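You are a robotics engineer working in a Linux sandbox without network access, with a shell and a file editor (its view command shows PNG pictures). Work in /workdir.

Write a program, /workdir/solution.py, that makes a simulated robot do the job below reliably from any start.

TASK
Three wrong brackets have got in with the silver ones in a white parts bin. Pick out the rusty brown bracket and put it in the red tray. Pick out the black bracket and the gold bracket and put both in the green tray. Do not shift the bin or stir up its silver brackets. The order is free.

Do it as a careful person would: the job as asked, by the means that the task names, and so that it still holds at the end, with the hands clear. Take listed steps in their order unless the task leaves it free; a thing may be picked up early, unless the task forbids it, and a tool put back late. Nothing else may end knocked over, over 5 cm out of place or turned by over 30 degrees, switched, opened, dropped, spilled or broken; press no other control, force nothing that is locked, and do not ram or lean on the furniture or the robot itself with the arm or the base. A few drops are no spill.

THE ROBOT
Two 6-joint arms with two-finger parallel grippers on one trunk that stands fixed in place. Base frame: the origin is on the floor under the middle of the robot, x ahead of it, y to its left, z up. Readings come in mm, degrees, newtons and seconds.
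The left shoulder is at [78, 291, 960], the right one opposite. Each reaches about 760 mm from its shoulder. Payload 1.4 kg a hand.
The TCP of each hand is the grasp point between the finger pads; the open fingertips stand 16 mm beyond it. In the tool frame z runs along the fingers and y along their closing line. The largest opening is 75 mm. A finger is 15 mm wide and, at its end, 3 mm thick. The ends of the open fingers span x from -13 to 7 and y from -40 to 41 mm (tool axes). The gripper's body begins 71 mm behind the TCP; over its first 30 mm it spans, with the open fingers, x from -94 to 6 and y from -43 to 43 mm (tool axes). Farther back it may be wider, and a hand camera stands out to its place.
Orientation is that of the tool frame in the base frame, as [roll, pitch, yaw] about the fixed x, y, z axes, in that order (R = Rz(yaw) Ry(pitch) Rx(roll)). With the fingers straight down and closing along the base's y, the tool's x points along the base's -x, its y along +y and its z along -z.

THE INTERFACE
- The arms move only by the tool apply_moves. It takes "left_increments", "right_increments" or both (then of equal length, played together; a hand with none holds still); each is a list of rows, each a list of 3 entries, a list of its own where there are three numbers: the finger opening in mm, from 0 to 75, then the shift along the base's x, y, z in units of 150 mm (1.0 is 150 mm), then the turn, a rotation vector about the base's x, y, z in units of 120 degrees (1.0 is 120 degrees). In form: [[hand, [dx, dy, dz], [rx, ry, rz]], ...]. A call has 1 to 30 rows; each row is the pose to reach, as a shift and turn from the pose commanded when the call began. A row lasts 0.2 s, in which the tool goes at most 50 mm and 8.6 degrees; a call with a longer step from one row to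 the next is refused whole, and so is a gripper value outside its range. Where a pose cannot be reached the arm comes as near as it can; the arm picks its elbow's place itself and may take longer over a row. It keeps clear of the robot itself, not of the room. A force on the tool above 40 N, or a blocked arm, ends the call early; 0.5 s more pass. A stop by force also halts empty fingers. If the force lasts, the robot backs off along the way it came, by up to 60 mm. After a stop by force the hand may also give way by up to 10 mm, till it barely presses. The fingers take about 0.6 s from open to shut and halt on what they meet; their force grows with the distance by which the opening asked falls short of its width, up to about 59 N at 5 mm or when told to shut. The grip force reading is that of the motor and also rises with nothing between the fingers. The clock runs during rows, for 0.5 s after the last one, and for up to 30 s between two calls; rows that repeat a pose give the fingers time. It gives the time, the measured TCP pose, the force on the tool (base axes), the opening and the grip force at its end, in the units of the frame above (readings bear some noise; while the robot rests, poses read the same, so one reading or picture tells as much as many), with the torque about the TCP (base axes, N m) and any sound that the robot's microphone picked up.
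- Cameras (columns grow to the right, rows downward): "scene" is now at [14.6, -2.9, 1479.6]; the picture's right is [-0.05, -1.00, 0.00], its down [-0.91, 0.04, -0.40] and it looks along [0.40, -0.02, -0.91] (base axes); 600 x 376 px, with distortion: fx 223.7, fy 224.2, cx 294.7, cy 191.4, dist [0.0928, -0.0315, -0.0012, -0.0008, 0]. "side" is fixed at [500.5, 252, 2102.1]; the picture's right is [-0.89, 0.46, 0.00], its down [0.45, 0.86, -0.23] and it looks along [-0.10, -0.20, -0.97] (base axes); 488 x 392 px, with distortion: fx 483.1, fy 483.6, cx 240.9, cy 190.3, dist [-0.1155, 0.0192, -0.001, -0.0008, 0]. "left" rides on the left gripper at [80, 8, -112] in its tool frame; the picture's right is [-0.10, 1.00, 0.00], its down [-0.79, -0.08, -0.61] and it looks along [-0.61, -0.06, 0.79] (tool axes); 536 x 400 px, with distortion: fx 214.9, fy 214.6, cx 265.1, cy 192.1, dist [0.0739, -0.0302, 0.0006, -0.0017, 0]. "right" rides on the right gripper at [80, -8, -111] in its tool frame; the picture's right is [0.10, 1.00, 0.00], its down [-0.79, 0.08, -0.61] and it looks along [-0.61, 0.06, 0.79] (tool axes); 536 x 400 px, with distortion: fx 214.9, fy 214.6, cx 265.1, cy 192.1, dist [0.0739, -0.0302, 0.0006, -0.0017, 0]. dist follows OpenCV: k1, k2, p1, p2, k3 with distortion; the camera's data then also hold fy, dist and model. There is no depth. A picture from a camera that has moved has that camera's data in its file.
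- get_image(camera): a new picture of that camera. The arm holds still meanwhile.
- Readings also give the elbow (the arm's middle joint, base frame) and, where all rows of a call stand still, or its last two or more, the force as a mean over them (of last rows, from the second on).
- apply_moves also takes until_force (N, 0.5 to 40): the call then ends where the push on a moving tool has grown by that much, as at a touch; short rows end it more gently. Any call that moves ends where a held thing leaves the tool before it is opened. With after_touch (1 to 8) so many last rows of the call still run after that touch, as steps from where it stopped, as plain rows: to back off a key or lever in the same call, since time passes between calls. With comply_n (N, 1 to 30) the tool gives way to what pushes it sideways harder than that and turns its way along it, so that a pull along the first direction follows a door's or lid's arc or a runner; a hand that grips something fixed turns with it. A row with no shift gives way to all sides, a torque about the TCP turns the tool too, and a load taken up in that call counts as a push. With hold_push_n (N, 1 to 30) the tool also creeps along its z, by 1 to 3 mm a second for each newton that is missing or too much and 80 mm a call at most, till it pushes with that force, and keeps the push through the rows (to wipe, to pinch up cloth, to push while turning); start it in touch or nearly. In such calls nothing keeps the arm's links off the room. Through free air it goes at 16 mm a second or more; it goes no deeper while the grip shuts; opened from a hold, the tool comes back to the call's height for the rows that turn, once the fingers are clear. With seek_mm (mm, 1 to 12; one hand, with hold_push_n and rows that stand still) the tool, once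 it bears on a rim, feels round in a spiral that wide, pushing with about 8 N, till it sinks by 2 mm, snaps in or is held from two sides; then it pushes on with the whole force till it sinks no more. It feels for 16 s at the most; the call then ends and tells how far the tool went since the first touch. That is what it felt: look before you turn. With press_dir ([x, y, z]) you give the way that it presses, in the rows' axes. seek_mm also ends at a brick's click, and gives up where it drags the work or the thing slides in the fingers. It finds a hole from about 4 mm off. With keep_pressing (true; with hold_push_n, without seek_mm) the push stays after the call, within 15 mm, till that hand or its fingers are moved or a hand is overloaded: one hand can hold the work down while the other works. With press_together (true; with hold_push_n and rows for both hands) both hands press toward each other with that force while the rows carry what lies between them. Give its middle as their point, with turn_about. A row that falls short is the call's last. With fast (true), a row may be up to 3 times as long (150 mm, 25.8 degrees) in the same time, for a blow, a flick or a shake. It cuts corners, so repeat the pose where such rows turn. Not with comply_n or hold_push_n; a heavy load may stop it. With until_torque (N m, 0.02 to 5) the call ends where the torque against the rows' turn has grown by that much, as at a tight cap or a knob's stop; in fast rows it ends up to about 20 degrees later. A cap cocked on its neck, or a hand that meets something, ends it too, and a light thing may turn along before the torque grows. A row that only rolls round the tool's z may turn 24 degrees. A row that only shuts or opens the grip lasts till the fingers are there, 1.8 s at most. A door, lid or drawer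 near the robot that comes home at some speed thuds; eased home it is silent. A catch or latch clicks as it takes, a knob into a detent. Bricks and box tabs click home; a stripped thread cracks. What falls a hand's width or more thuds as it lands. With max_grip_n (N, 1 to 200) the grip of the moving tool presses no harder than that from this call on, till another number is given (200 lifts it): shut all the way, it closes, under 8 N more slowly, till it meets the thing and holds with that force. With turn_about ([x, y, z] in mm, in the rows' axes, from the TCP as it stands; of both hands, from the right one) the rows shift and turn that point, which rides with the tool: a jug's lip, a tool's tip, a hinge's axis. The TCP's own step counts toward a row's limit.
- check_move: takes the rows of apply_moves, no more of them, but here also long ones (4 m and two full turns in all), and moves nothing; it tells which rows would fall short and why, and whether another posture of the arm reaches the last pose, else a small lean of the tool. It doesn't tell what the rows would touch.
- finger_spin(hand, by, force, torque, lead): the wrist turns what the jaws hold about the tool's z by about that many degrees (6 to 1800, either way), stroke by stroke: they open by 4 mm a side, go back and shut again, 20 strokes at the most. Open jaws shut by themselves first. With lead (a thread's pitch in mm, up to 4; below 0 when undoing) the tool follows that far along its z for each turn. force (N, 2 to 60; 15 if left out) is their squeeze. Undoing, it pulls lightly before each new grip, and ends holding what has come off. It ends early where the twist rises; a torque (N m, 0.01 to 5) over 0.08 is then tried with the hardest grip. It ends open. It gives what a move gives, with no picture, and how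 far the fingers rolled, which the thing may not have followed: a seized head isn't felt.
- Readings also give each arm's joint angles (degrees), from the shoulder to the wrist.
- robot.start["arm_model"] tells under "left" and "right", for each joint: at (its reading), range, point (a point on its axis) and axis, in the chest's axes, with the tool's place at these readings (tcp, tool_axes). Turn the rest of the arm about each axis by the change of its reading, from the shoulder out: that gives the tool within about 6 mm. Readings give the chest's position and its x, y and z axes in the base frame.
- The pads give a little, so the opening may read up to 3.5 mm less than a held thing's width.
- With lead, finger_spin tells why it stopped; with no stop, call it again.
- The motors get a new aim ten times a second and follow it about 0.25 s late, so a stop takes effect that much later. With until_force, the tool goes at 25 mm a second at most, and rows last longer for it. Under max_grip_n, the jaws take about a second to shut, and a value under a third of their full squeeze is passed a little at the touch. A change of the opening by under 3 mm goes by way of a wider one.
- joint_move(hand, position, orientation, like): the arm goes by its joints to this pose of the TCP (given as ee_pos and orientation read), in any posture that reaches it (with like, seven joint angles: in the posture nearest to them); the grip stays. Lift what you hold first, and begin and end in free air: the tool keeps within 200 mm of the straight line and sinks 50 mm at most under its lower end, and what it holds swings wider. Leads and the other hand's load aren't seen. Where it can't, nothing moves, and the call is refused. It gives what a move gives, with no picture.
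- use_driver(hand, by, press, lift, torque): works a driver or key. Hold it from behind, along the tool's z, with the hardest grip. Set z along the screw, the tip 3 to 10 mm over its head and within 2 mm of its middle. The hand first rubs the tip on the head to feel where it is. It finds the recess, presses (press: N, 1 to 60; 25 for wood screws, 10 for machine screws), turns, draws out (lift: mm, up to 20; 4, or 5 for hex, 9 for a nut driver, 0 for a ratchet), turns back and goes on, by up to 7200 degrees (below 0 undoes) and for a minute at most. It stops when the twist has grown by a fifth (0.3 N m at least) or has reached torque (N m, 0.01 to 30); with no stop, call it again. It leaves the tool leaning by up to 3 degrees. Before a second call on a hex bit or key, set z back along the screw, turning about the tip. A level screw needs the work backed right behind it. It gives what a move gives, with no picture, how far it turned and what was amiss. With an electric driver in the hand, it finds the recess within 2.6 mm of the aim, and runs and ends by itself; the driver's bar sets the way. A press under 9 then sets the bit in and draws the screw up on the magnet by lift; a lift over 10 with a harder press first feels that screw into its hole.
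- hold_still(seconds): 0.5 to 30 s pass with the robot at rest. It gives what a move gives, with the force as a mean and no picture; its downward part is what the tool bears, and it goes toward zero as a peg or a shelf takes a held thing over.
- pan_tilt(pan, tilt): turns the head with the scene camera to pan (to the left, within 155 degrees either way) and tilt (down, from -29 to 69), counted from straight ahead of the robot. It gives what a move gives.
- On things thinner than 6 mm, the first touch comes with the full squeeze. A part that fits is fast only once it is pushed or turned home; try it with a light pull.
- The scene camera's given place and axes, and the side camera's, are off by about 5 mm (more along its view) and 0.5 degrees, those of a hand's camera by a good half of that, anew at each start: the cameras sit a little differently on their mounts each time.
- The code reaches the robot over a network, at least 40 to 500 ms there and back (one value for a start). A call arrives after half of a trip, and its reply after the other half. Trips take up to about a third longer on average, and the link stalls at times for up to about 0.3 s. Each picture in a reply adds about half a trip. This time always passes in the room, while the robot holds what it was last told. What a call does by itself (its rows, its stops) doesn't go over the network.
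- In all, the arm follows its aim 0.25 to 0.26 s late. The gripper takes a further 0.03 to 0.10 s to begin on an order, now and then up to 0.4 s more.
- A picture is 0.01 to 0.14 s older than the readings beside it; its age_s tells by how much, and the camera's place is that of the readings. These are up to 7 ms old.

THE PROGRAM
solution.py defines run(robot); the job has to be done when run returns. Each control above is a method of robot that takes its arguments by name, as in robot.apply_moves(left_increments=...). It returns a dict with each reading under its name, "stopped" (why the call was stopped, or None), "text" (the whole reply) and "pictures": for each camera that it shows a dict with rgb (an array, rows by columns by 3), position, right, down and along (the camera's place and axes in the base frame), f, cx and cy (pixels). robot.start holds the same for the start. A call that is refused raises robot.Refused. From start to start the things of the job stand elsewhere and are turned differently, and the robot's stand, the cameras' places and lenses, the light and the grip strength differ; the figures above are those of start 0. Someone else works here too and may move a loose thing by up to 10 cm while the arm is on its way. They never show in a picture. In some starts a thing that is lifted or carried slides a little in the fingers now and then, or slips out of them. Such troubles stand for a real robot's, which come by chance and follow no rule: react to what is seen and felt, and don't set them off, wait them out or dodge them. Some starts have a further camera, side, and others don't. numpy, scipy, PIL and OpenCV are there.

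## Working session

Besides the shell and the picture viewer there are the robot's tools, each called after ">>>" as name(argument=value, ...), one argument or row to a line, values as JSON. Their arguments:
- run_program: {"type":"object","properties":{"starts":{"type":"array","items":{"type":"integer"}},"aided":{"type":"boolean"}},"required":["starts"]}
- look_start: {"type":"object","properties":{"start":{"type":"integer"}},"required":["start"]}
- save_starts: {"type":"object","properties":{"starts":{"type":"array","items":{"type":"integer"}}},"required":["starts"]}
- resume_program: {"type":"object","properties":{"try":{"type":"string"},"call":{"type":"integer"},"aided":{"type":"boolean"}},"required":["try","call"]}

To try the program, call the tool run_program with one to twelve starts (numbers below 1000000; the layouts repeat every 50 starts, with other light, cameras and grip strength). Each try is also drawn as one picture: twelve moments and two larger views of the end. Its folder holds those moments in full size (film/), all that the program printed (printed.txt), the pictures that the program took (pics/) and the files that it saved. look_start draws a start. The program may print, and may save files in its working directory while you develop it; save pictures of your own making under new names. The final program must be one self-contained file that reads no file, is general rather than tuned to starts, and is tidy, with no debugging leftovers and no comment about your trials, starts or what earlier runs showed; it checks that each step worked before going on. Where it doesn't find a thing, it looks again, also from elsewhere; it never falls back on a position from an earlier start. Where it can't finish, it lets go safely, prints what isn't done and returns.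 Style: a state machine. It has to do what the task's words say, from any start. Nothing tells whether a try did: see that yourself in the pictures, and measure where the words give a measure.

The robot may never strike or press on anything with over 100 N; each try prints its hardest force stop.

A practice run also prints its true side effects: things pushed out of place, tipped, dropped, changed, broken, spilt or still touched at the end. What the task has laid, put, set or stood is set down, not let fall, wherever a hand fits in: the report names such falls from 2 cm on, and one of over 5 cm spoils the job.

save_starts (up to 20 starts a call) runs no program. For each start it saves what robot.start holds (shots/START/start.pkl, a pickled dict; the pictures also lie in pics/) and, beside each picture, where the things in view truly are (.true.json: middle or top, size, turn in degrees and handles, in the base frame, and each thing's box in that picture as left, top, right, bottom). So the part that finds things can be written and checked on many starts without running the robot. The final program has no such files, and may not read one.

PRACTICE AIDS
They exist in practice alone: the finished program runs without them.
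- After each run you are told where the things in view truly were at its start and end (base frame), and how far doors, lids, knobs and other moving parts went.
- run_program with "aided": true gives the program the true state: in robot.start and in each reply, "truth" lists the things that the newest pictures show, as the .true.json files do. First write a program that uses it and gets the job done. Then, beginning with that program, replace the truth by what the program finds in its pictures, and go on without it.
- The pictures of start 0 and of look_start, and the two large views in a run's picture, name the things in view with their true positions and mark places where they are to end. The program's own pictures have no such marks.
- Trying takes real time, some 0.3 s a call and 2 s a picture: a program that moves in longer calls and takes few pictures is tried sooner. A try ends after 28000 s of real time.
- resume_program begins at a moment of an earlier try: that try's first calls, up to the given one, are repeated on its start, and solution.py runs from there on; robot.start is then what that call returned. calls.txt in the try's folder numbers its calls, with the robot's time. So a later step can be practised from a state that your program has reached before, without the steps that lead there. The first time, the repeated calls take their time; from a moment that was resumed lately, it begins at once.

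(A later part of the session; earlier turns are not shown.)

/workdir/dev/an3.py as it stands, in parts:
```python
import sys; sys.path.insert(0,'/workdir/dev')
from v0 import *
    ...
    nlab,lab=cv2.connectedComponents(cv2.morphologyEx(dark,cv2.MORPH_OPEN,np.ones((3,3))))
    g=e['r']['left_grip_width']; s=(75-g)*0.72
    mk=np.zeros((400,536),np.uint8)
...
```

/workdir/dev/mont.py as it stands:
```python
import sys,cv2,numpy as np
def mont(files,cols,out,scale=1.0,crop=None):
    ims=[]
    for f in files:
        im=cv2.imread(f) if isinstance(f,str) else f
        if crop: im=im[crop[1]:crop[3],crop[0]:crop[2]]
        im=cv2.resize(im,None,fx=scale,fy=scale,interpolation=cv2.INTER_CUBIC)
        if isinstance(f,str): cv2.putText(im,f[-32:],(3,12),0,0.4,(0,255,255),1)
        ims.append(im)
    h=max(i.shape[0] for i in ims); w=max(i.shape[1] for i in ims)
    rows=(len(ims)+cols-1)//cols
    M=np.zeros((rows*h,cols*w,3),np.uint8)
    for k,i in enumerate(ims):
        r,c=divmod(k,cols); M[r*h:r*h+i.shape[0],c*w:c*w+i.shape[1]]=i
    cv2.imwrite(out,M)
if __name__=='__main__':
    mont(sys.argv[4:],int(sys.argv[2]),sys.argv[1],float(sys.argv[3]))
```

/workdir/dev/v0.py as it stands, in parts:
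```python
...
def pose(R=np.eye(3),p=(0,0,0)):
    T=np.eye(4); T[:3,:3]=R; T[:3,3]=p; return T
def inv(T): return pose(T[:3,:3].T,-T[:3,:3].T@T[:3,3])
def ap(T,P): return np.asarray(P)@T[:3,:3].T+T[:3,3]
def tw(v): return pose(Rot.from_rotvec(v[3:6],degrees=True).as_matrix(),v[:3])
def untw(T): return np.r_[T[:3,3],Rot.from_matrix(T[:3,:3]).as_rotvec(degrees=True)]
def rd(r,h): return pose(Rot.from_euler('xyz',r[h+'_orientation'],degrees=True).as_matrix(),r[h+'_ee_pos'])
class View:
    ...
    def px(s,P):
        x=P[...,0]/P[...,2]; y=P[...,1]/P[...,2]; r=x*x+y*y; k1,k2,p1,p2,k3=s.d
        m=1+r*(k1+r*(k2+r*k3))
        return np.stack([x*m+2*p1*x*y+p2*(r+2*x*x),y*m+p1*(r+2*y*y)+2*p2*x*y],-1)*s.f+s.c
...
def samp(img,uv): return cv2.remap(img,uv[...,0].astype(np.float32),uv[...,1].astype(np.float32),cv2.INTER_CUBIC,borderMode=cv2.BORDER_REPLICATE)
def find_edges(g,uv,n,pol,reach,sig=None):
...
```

View /workdir/view/a.png

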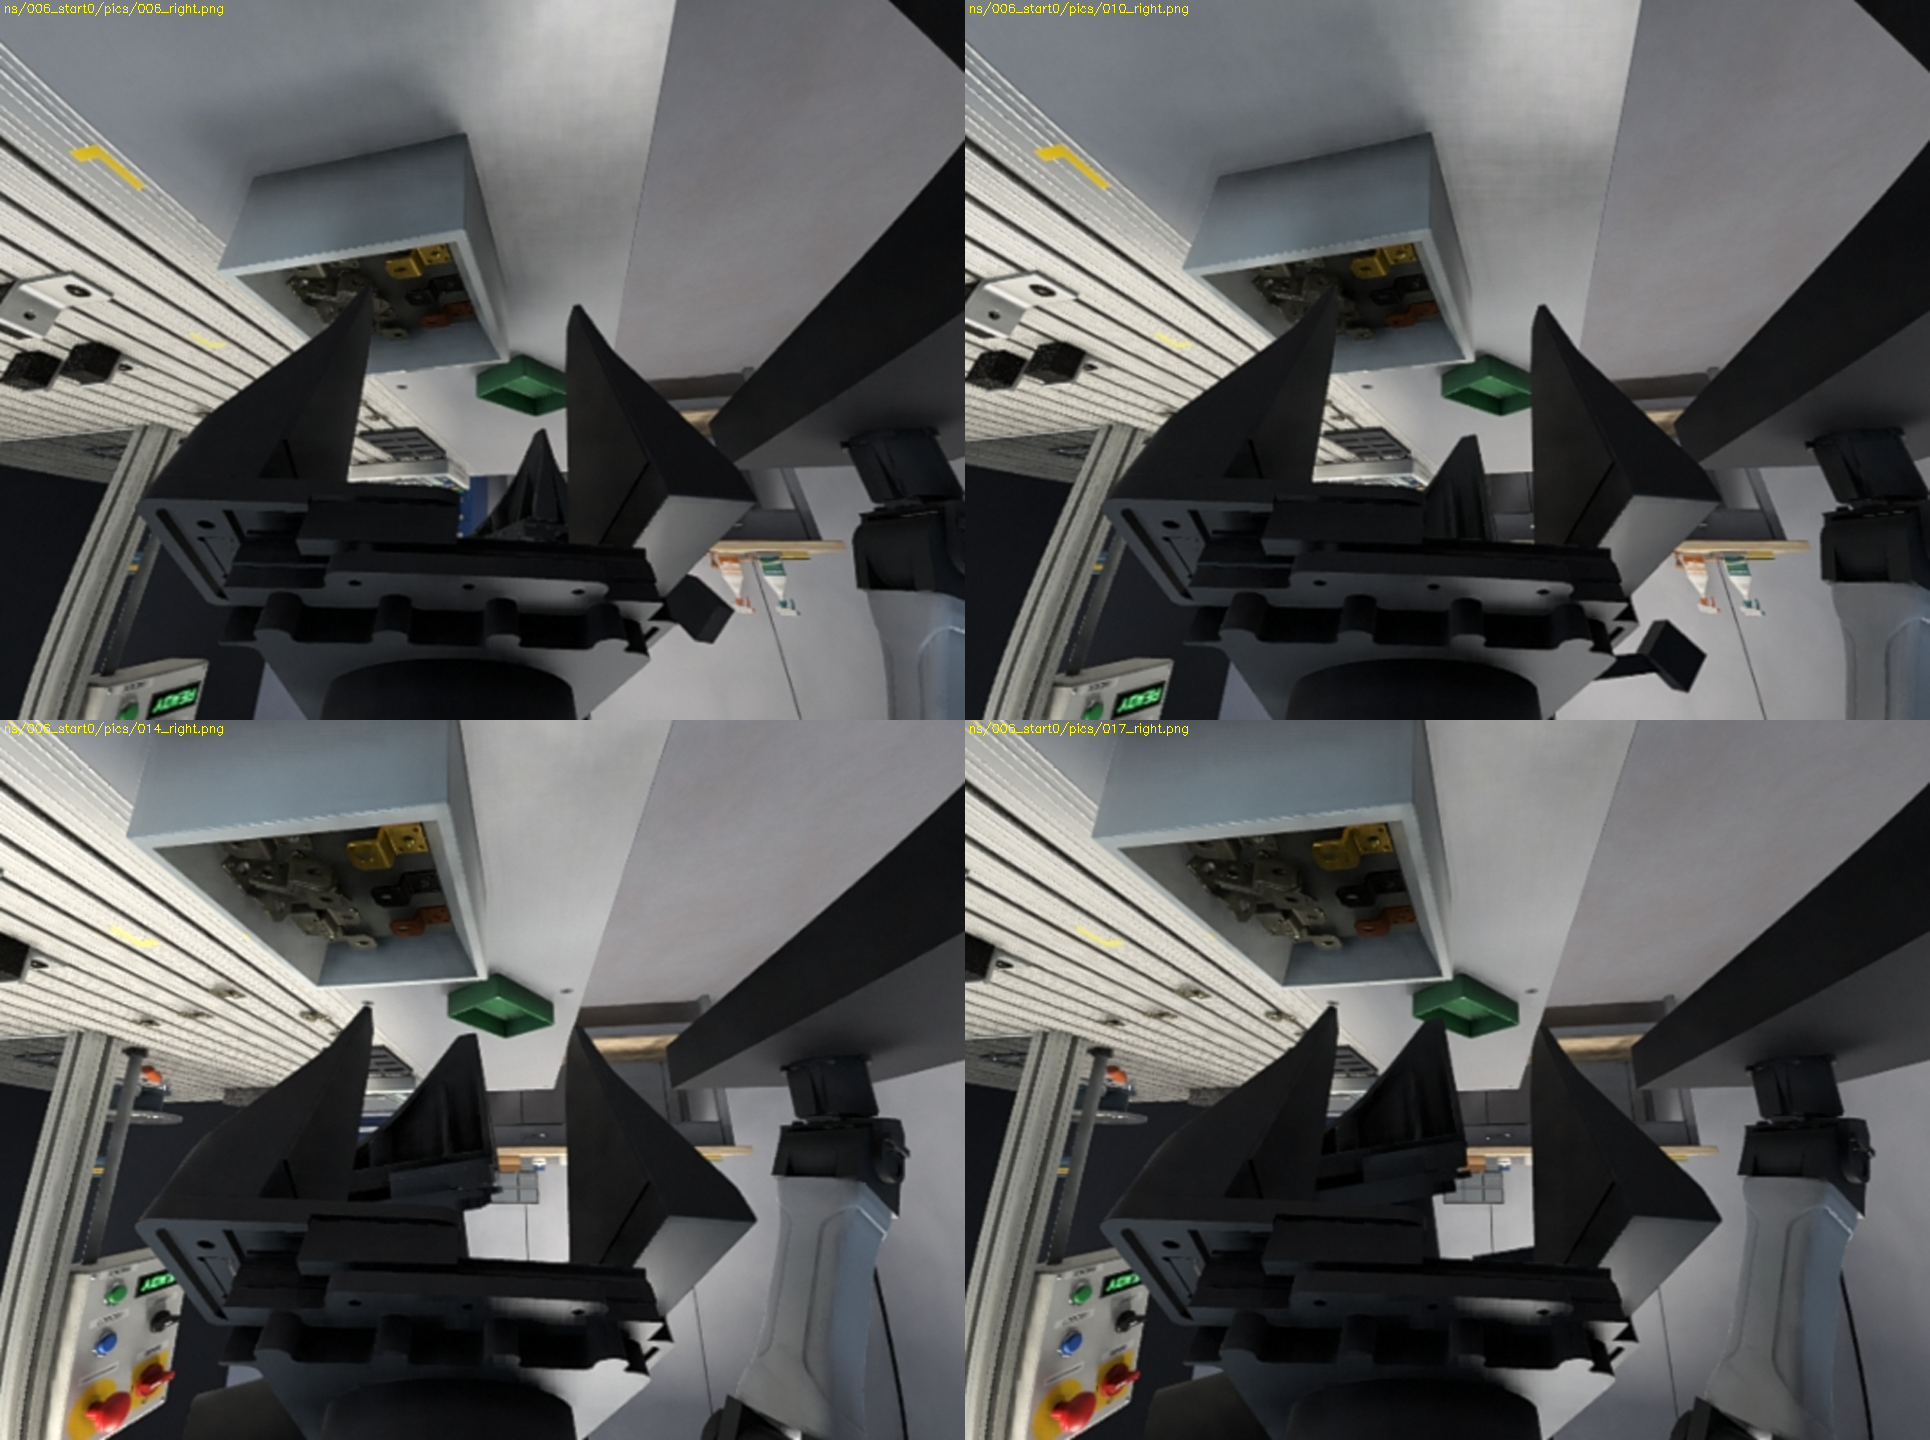

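View /workdir/view/b.png

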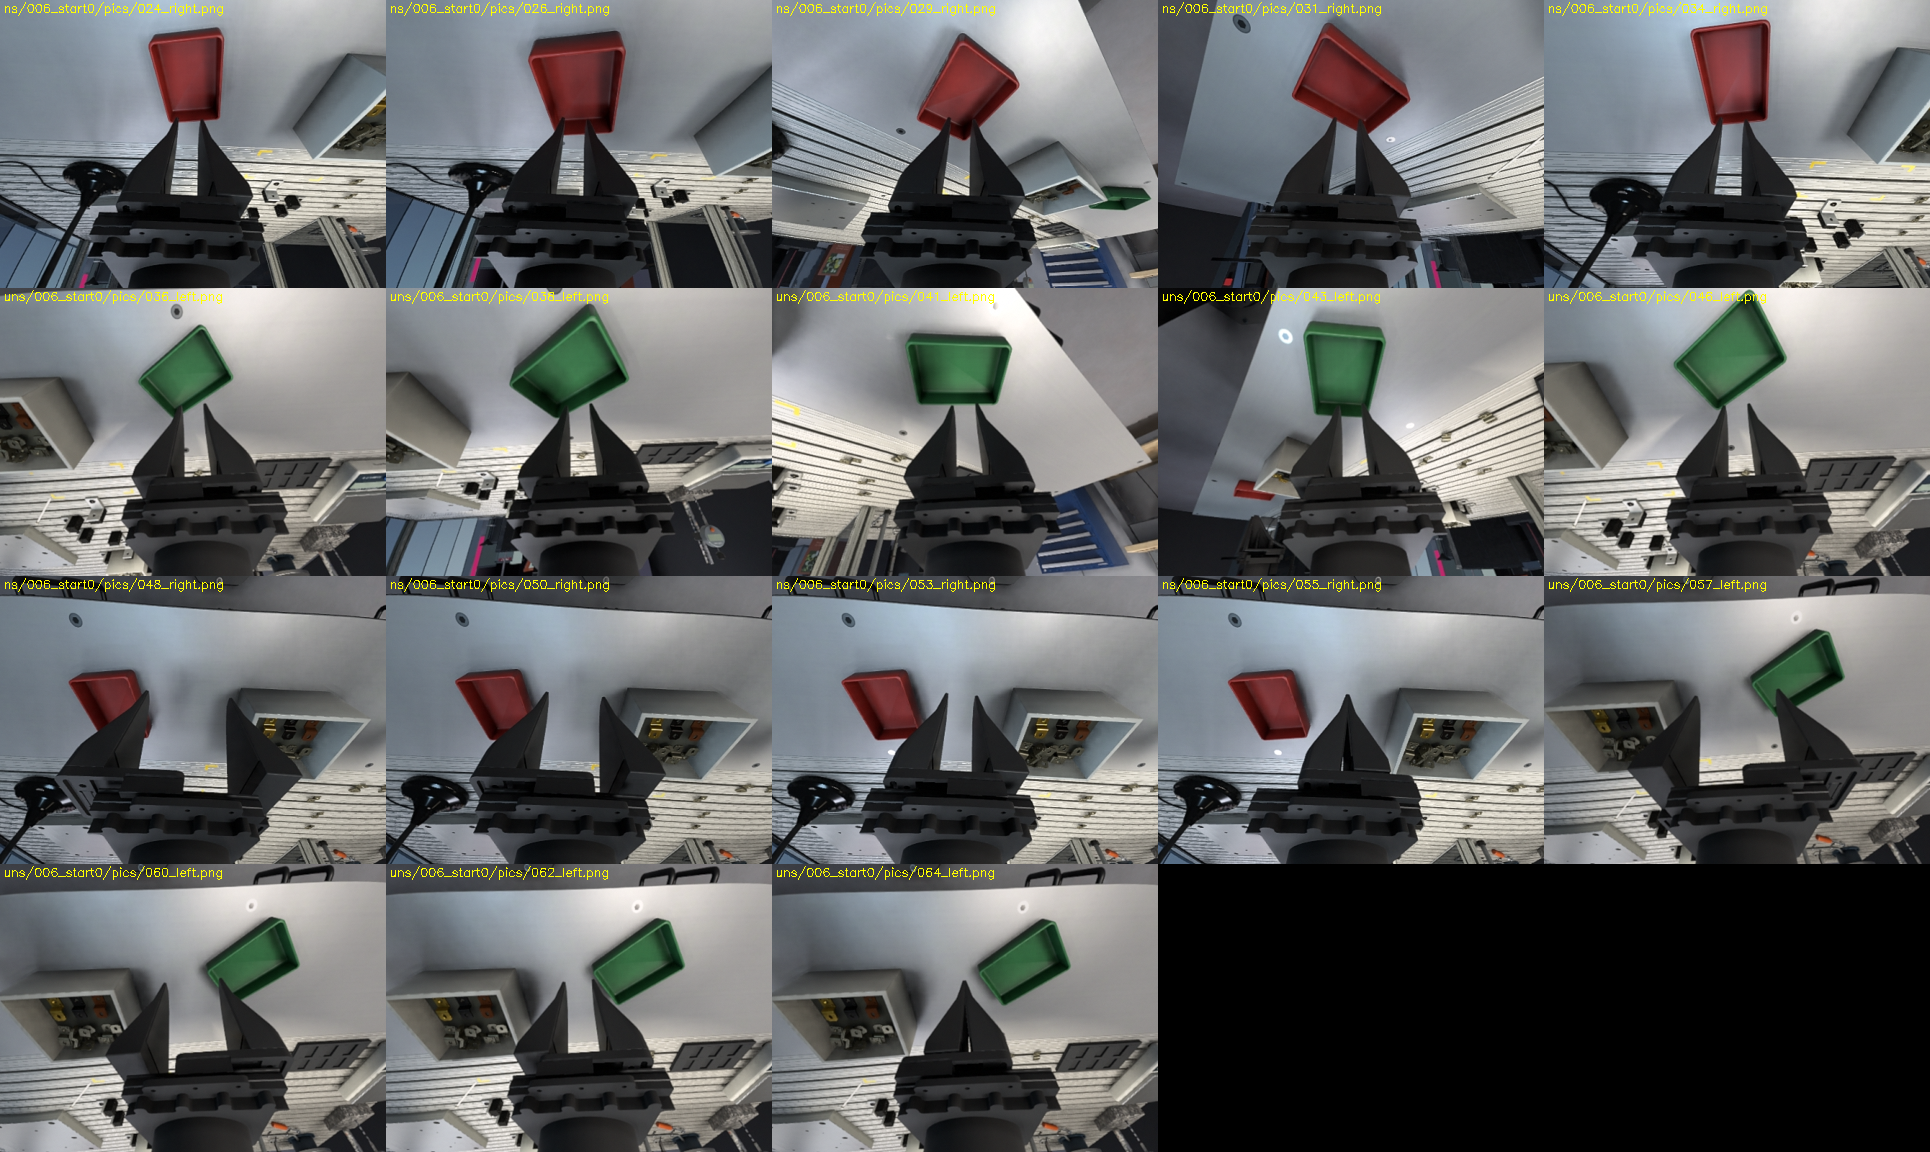

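```bash
cd /workdir; cat > dev/an4.py <<'E'
import sys; sys.path.insert(0,'/workdir/dev')
from v0 import *
from mont import mont
L=pickle.load(open('runs/006_start0/log.pkl','rb'))
E=[e for e in L if 'pic' in e]
def ortho(v,T,xs,zs,y,sc):
    X,Z=np.meshgrid(np.arange(xs[0],xs[1],1/sc),np.arange(zs[0],zs[1],1/sc))
    uv=v.px(ap(T,np.stack([X,np.full_like(X,y),Z],-1)))
    im=samp(np.ascontiguousarray(v.rgb[...,::-1]),uv); im=(255*(im/255.)**.6).astype(np.uint8)
    for x in range(xs[0],xs[1],10):
        cv2.line(im,((x-xs[0])*sc,0),((x-xs[0])*sc,im.shape[0]),(0,255,0) if x else (0,0,255),1); cv2.putText(im,str(x),((x-xs[0])*sc+2,12),0,.4,(0,255,255))
    for z in range(zs[0],zs[1],10):
        cv2.line(im,(0,(z-zs[0])*sc),(im.shape[1],(z-zs[0])*sc),(0,255,0) if z else (0,0,255),1); cv2.putText(im,str(z),(2,(z-zs[0])*sc-2),0,.4,(0,255,255))
    return im
ims=[]
for e in (E[4],E[6]):
    v=View(e['pic']); ims.append(ortho(v,inv(v.T)@rd(e['r'],'left'),(-60,30),(-60,40),0,7))
mont(ims,2,'view/a.png',1)
for e in E[-8:]:
    print(e['c'],e['r'][e['c']+'_grip_width'],untw(inv(rd(e['r'],e['c']))@View(e['pic']).T))
ims=[]
for e in E[-8:]:
    v=View(e['pic']); ims.append((255*(v.rgb[140:290,170:370,::-1]/255.)**.6).astype(np.uint8))
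mont(ims,3,'view/b.png',3.2)
E
python3 dev/an4.py
```

```text
right 74.8 [  79.90392304   -8.58378822 -111.08038379  -30.51444683  -27.58776567
   81.12677448]
right 49.7 [  79.90933124   -8.37512095 -110.94073251  -30.47653625  -27.62030842
   81.03985067]
right 24.8 [  79.98866075   -7.91918541 -110.91740465  -30.53786624  -27.64908317
   81.12323709]
right 0.2 [  79.90203252   -7.97604629 -110.90494978  -30.48135567  -27.63388529
   81.11792334]
left 75.0 [  80.03288072    7.43867481 -111.7340777   -28.35595928  -31.33117753
   91.73425613]
left 49.8 [  80.08840489    7.30014777 -111.64271246  -28.3858327   -31.31559983
   91.7329511 ]
left 25.2 [  79.97034507    7.43014409 -111.78996765  -28.38595049  -31.24124882
   91.73666098]
left 0.0 [  80.07188087    7.31820363 -111.45240145  -28.43524671  -31.25563857
   91.78271358]
```

View /workdir/view/a.png

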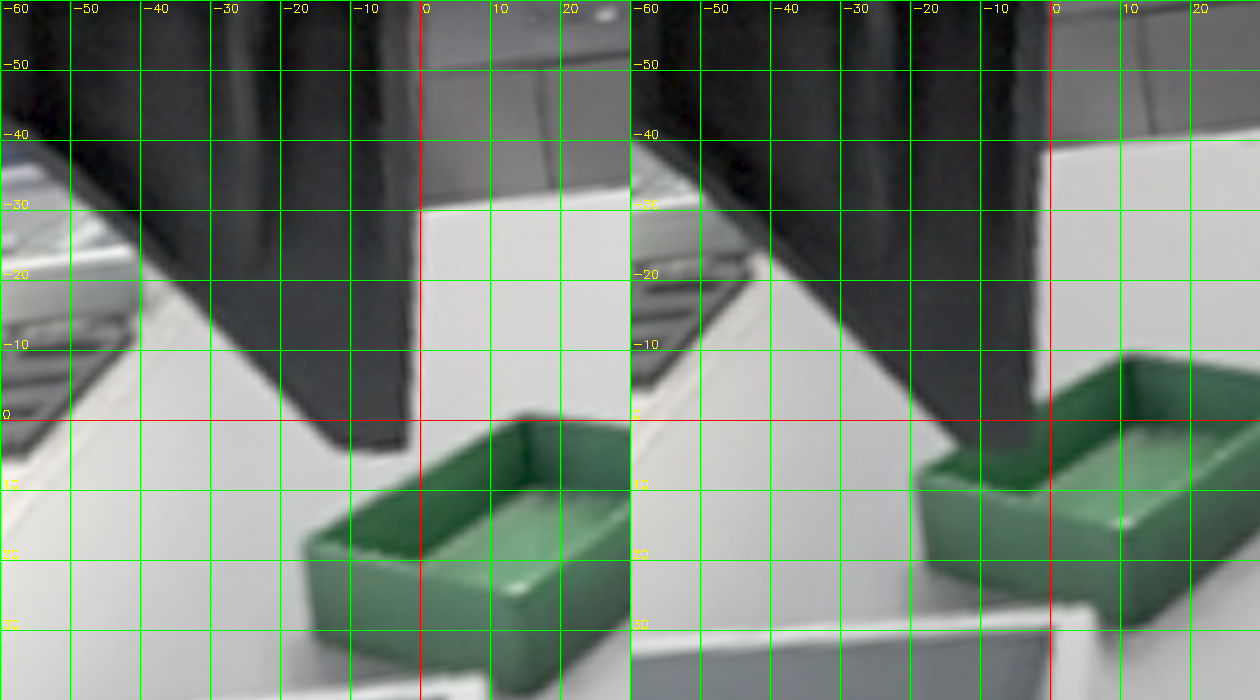

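```bash
cd /workdir; cat > dev/an5.py <<'E'
import sys; sys.path.insert(0,'/workdir/dev')
from v0 import *
from mont import mont
from scipy.sparse import lil_matrix
np.set_printoptions(precision=2,suppress=True,linewidth=200,floatmode='fixed')
L=pickle.load(open('runs/006_start0/log.pkl','rb'))
E=[e for e in L if 'pic' in e]
L5=pickle.load(open('runs/005_start0/log.pkl','rb'))
E5=[e for e in L5 if 'pic' in e]
groups=[]
M={h:[] for h in ('left','right')}
S=[pickle.load(open(f'shots/{n}/start.pkl','rb')) for n in range(60)]
for s in S:
    for h in M: M[h].append(untw(inv(rd(s,h))@View(s['pictures'][h]).T))
M={h:tw(np.mean(v,0)) for h,v in M.items()}
for h in M: print(h,untw(M[h]))
groups.append(('right',[(View(e['pic']),e['r']['right_grip_width']) for e in E[-8:-4]+E[-18:-13]]))
groups.append(('left',[(View(e['pic']),e['r']['left_grip_width']) for e in E[-4:]+E5[-4:]+E[-13:-8]]))
for s in S[1:]:
    for h in M: groups.append((h,[(View(s['pictures'][h]),s[h+'_grip_width'])]))
ZK=np.array([16,12,8,4,0,-4,-8,-14,-20,-28,-36.])
ZB=np.array([16,10,0,-10,-20.])
th0=np.array([2,2.6,3.3,4.2,5.5,7,9.5,13,17,21.5,26.]); xb0=np.array([-3,-9,-19,-29,-39.]); gb0=np.array([0,0,0.3,1,2.])
zo=np.linspace(14.5,-35,34); zb=np.linspace(11,-19,16)
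def model(par,w):
    th,xb,gb=par[:11],par[11:16],par[16:21]; tipz=par[21]
    P=[];D=[];I=[]
    for s in (-1,1):
        fo=lambda z: np.c_[np.full(len(z),7.),s*(w/2+np.interp(-z,-ZK,th)),z]
        fb=lambda z: np.c_[np.interp(-z,-ZB,xb),s*(w/2+np.interp(-z,-ZB,gb)),z]
        P+=[fo(zo),fb(zb),np.array([[7,s*(w/2+th[0]/2),tipz]])]
        D+=[s*(fo(zo+.5)-fo(zo-.5)),-s*(fb(zb+.5)-fb(zb-.5)),np.array([[0,-1.,0]])]
        I+=[0]*len(zo)+[1 if w>24 else -1]*len(zb)+[2]
    return np.concatenate(P),np.concatenate(D),np.array(I)
def proj(v,T,P,D):
    uv=v.px(ap(T,P)); t=v.px(ap(T,P+D*.5))-uv; t/=np.linalg.norm(t,axis=1)[:,None]
    return uv,np.c_[t[:,1],-t[:,0]]
par=np.r_[th0,xb0,gb0,16]; par0=par.copy()
sig=np.array([3,3,3,.3,.3,.3])
def camT(h,x): return inv(pose(M[h][:3,:3]@Rot.from_rotvec(x[3:],degrees=True).as_matrix(),M[h][:3,3]+x[:3]))
def observe(h,views,x,reach):
    out=[]
    for v,w in views:
        P,D,I=model(par,w); uv,n=proj(v,camT(h,x),P,D)
        off,st=find_edges(v.g,uv,n,-np.ones(len(uv)),reach)
        idx=np.where((st>10)&(I>=0))[0]
        out.append((v,w,idx,uv[idx]+off[idx,None]*n[idx],n[idx],np.minimum(st[idx]/30,1)*np.where(I[idx]==2,2,1)))
    return out
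def res(h,obs,x,par):
    T=camT(h,x)
    return np.concatenate([wt*((v.px(ap(T,model(par,w)[0][idx]))-t)*n).sum(1) for v,w,idx,t,n,wt in obs])
X=np.zeros((len(groups),6))
def fitx(k,reaches):
    h,views=groups[k]
    for reach in reaches:
        o=observe(h,views,X[k],reach)
        X[k]=least_squares(lambda x:np.r_[res(h,o,x,par),.5*x/sig],X[k],loss='soft_l1',f_scale=reach/6).x
    return o
for it in range(5):
    O=[fitx(k,(14,8,4) if it==0 else (4,2.5)) for k in range(len(groups))]
    # Gauss-Newton with the mounts eliminated
    for sub in range(3):
        H=np.diag(1/np.r_[[3]*11,[4]*5,[1.5]*5,.01]**2)*.25; g=H@(par-par0)
        for k,(h,_) in enumerate(groups):
            r=res(h,O[k],X[k],par); w=1/(1+(r/.4)**2)
            Jp=np.array([(res(h,O[k],X[k],par+.01*e)-r)/.01 for e in np.eye(22)]).T
            Jx=np.array([(res(h,O[k],X[k]+.01*e,par)-r)/.01 for e in np.eye(6)]).T
            A=Jx.T@(w[:,None]*Jx)+np.diag(.25/sig**2); Bm=Jx.T@(w[:,None]*Jp); b=Jx.T@(w*r)+.25*X[k]/sig**2
            H+=Jp.T@(w[:,None]*Jp)-Bm.T@np.linalg.solve(A,Bm); g+=Jp.T@(w*r)-Bm.T@np.linalg.solve(A,b)
        par=par-np.linalg.solve(H,g); break
    print(par[:11],par[11:16],par[16:]); 
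    for h in M:
        m=np.array([g[0]==h for g in groups]); print('  ',h,np.median(X[m],0),X[m].std(0))
    print('  ',X[:2], np.median([np.median(np.abs(res(groups[k][0],O[k],X[k],par))) for k in range(len(groups))]))
pickle.dump((par,X,M),open('dev/fing.pkl','wb'))
ims=[]
for k,j in ((0,0),(0,2),(1,0),(1,2),(1,7),(4,0),(9,0),(21,0),(22,0)):
    h,views=groups[k]; v,w=views[j]
    im=cv2.resize((255*(v.rgb[...,::-1]/255.)**.7).astype(np.uint8),None,fx=4,fy=4,interpolation=cv2.INTER_CUBIC)
    P,D,I=model(par,w)
    for u in v.px(ap(camT(h,X[k]),P[I>=0])): cv2.circle(im,tuple(((u+.5)*4-.5).round().astype(int)),2,(0,0,255),-1)
    ims.append(im[140*4:280*4,140*4:410*4])
mont(ims,3,'view/a.png',.6)
E
time python3 dev/an5.py
```

```text
left [  80.02    7.81 -111.62  -28.44  -31.36   91.77]
right [  80.05   -7.91 -110.74  -30.57  -27.72   81.10]
[ 1.98  2.69  3.38  3.93  4.69  4.69  5.82  8.22 10.78 14.60 17.88] [ -3.59 -10.75 -21.24 -32.80 -42.17] [-0.34 -0.62 -0.08  1.05  1.77 16.01]
   left [16.30  0.89 19.16 -9.24  0.16  0.35] [3.54 4.10 3.90 1.65 1.56 0.87]
   right [16.62 -1.22 17.82 -9.22 -0.06 -0.20] [3.01 1.84 4.77 1.34 0.20 1.36]
   [[ 19.13   0.99  29.52 -13.38  -0.36  -0.36]
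 [ 18.77  -2.07  25.30 -12.32   0.93   0.33]] 2.214870486248455
[ 2.16  2.91  3.62  4.29  5.02  5.59  6.18  8.28 10.79 14.13 17.54] [ -3.87 -10.61 -19.81 -29.12 -38.12] [ 0.03 -0.27  0.01  0.70  1.30 16.00]
   left [ 0.61 -0.82  5.42 -0.56  0.24  0.01] [2.33 1.51 2.61 0.21 0.23 0.20]
   right [ 0.56  0.42  3.59 -0.54 -0.09  0.07] [2.30 1.65 3.33 0.43 0.14 0.89]
   [[-0.69  2.39  6.13 -0.94 -0.10  0.11]
 [-0.66 -3.27  3.33 -0.69  0.58 -0.26]] 0.39526502507966343
[ 2.38  3.13  3.83  4.54  5.25  5.96  6.54  8.46 11.03 14.34 17.69] [ -3.46 -10.38 -19.47 -28.63 -37.25] [ 0.12 -0.08  0.14  0.84  1.36 16.00]
   left [ 0.25 -0.54  2.78  0.00  0.12  0.03] [2.31 1.57 2.66 0.18 0.17 0.16]
   right [ 0.23 -0.10  0.92  0.03  0.06  0.05] [2.28 1.63 2.62 0.23 0.17 0.33]
   [[-1.34  2.08  3.19 -0.01  0.06 -0.03]
 [-1.11 -2.99  0.54  0.05  0.44 -0.14]] 0.30192985711059595
[ 2.47  3.24  3.93  4.64  5.35  6.08  6.68  8.54 11.12 14.43 17.77] [ -3.40 -10.24 -19.22 -28.46 -36.96] [ 0.09 -0.01  0.17  0.90  1.39 16.00]
   left [ 0.72 -0.42  1.93  0.01  0.08  0.02] [2.32 1.59 2.67 0.17 0.16 0.16]
   right [ 0.67 -0.16  0.05  0.03  0.09  0.06] [2.39 1.66 2.53 0.15 0.13 0.15]
   [[-0.62  1.91  2.44 -0.06  0.10 -0.06]
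 [-0.38 -2.82 -0.26 -0.02  0.40 -0.07]] 0.12724519662751016
[ 2.51  3.27  3.97  4.68  5.39  6.12  6.72  8.57 11.16 14.46 17.80] [ -3.43 -10.21 -19.13 -28.45 -36.87] [ 0.06  0.02  0.17  0.92  1.40 16.00]
   left [ 0.91 -0.36  1.58  0.01  0.07  0.02] [2.32 1.60 2.67 0.17 0.16 0.16]
   right [ 0.86 -0.19 -0.32  0.03  0.09  0.05] [2.39 1.67 2.53 0.15 0.13 0.15]
   [[-0.31  1.86  2.16 -0.10  0.11 -0.08]
 [-0.10 -2.75 -0.56 -0.04  0.38 -0.04]] 0.070834114377054
real	1m27.335s
user	1m25.800s
sys	0m1.218s
```

View /workdir/view/a.png

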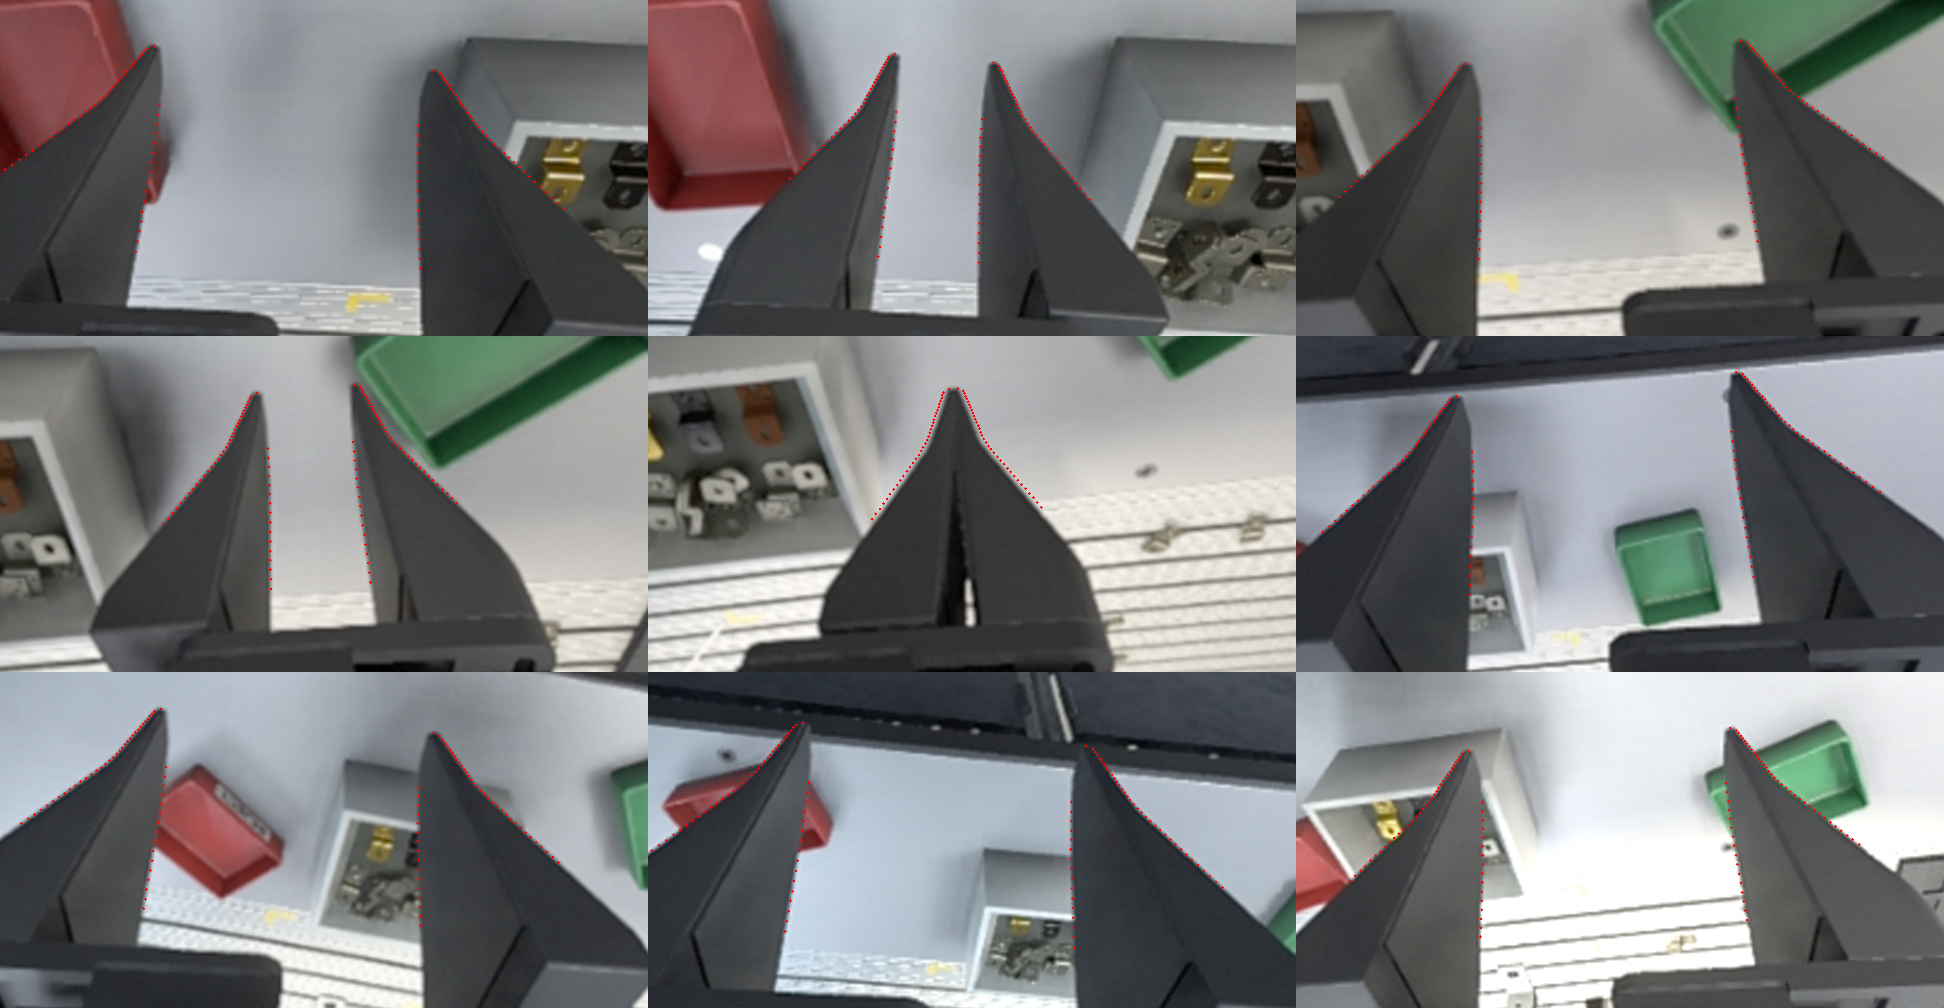

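```bash
cd /workdir; cat >> dev/an3.py <<'E'
pickle.dump([(e['pic'],T) for e,T in zip(E,Ts)],open('dev/binviews.pkl','wb'))
E
python3 dev/an3.py >/dev/null; cat > dev/an6.py <<'E'
import sys; sys.path.insert(0,'/workdir/dev')
from v0 import *
from mont import mont
V=pickle.load(open('dev/binviews.pkl','rb'))
def ortho(v,T,xs,ys,z,sc):
    Y,X=np.meshgrid(np.arange(ys[0],ys[1],1/sc),np.arange(xs[0],xs[1],1/sc))
    uv=v.px(ap(T,np.stack([X,Y,np.full_like(X,z)],-1)))
    im=samp(np.ascontiguousarray(v.rgb[...,::-1]),uv); im=(255*(im/255.)**.6).astype(np.uint8)
    for y in range(ys[0],ys[1],10):
        cv2.line(im,((y-ys[0])*sc,0),((y-ys[0])*sc,im.shape[0]),(0,200,0) if y else (0,0,255),1); cv2.putText(im,str(y),((y-ys[0])*sc+2,12),0,.4,(0,255,255))
    for x in range(xs[0],xs[1],10):
        cv2.line(im,(0,(x-xs[0])*sc),(im.shape[1],(x-xs[0])*sc),(0,200,0) if x else (0,0,255),1); cv2.putText(im,str(x),(2,(x-xs[0])*sc-2),0,.4,(0,255,255))
    return im
ims=[]
for k in (-4,-3,-2):
    p,T=V[k]; v=View(p); print(inv(T)[:3,3])
    for z in (-25,-17): ims.append(ortho(v,T,(-60,20 if z>-20 else 20),(-60,60),z,8))
mont(ims,2,'view/a.png',1)
mont(['runs/006_start0/pics/041_left.png','runs/006_start0/pics/031_right.png'],2,'view/b.png',4.5,(160,20,370,200))
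E
python3 dev/an6.py
```

```text
[-106.46214901   82.0771876   147.1365006 ]
[-115.11125675  -64.80473459  133.08846814]
[-122.73837665  -18.6343074   161.77159193]
```

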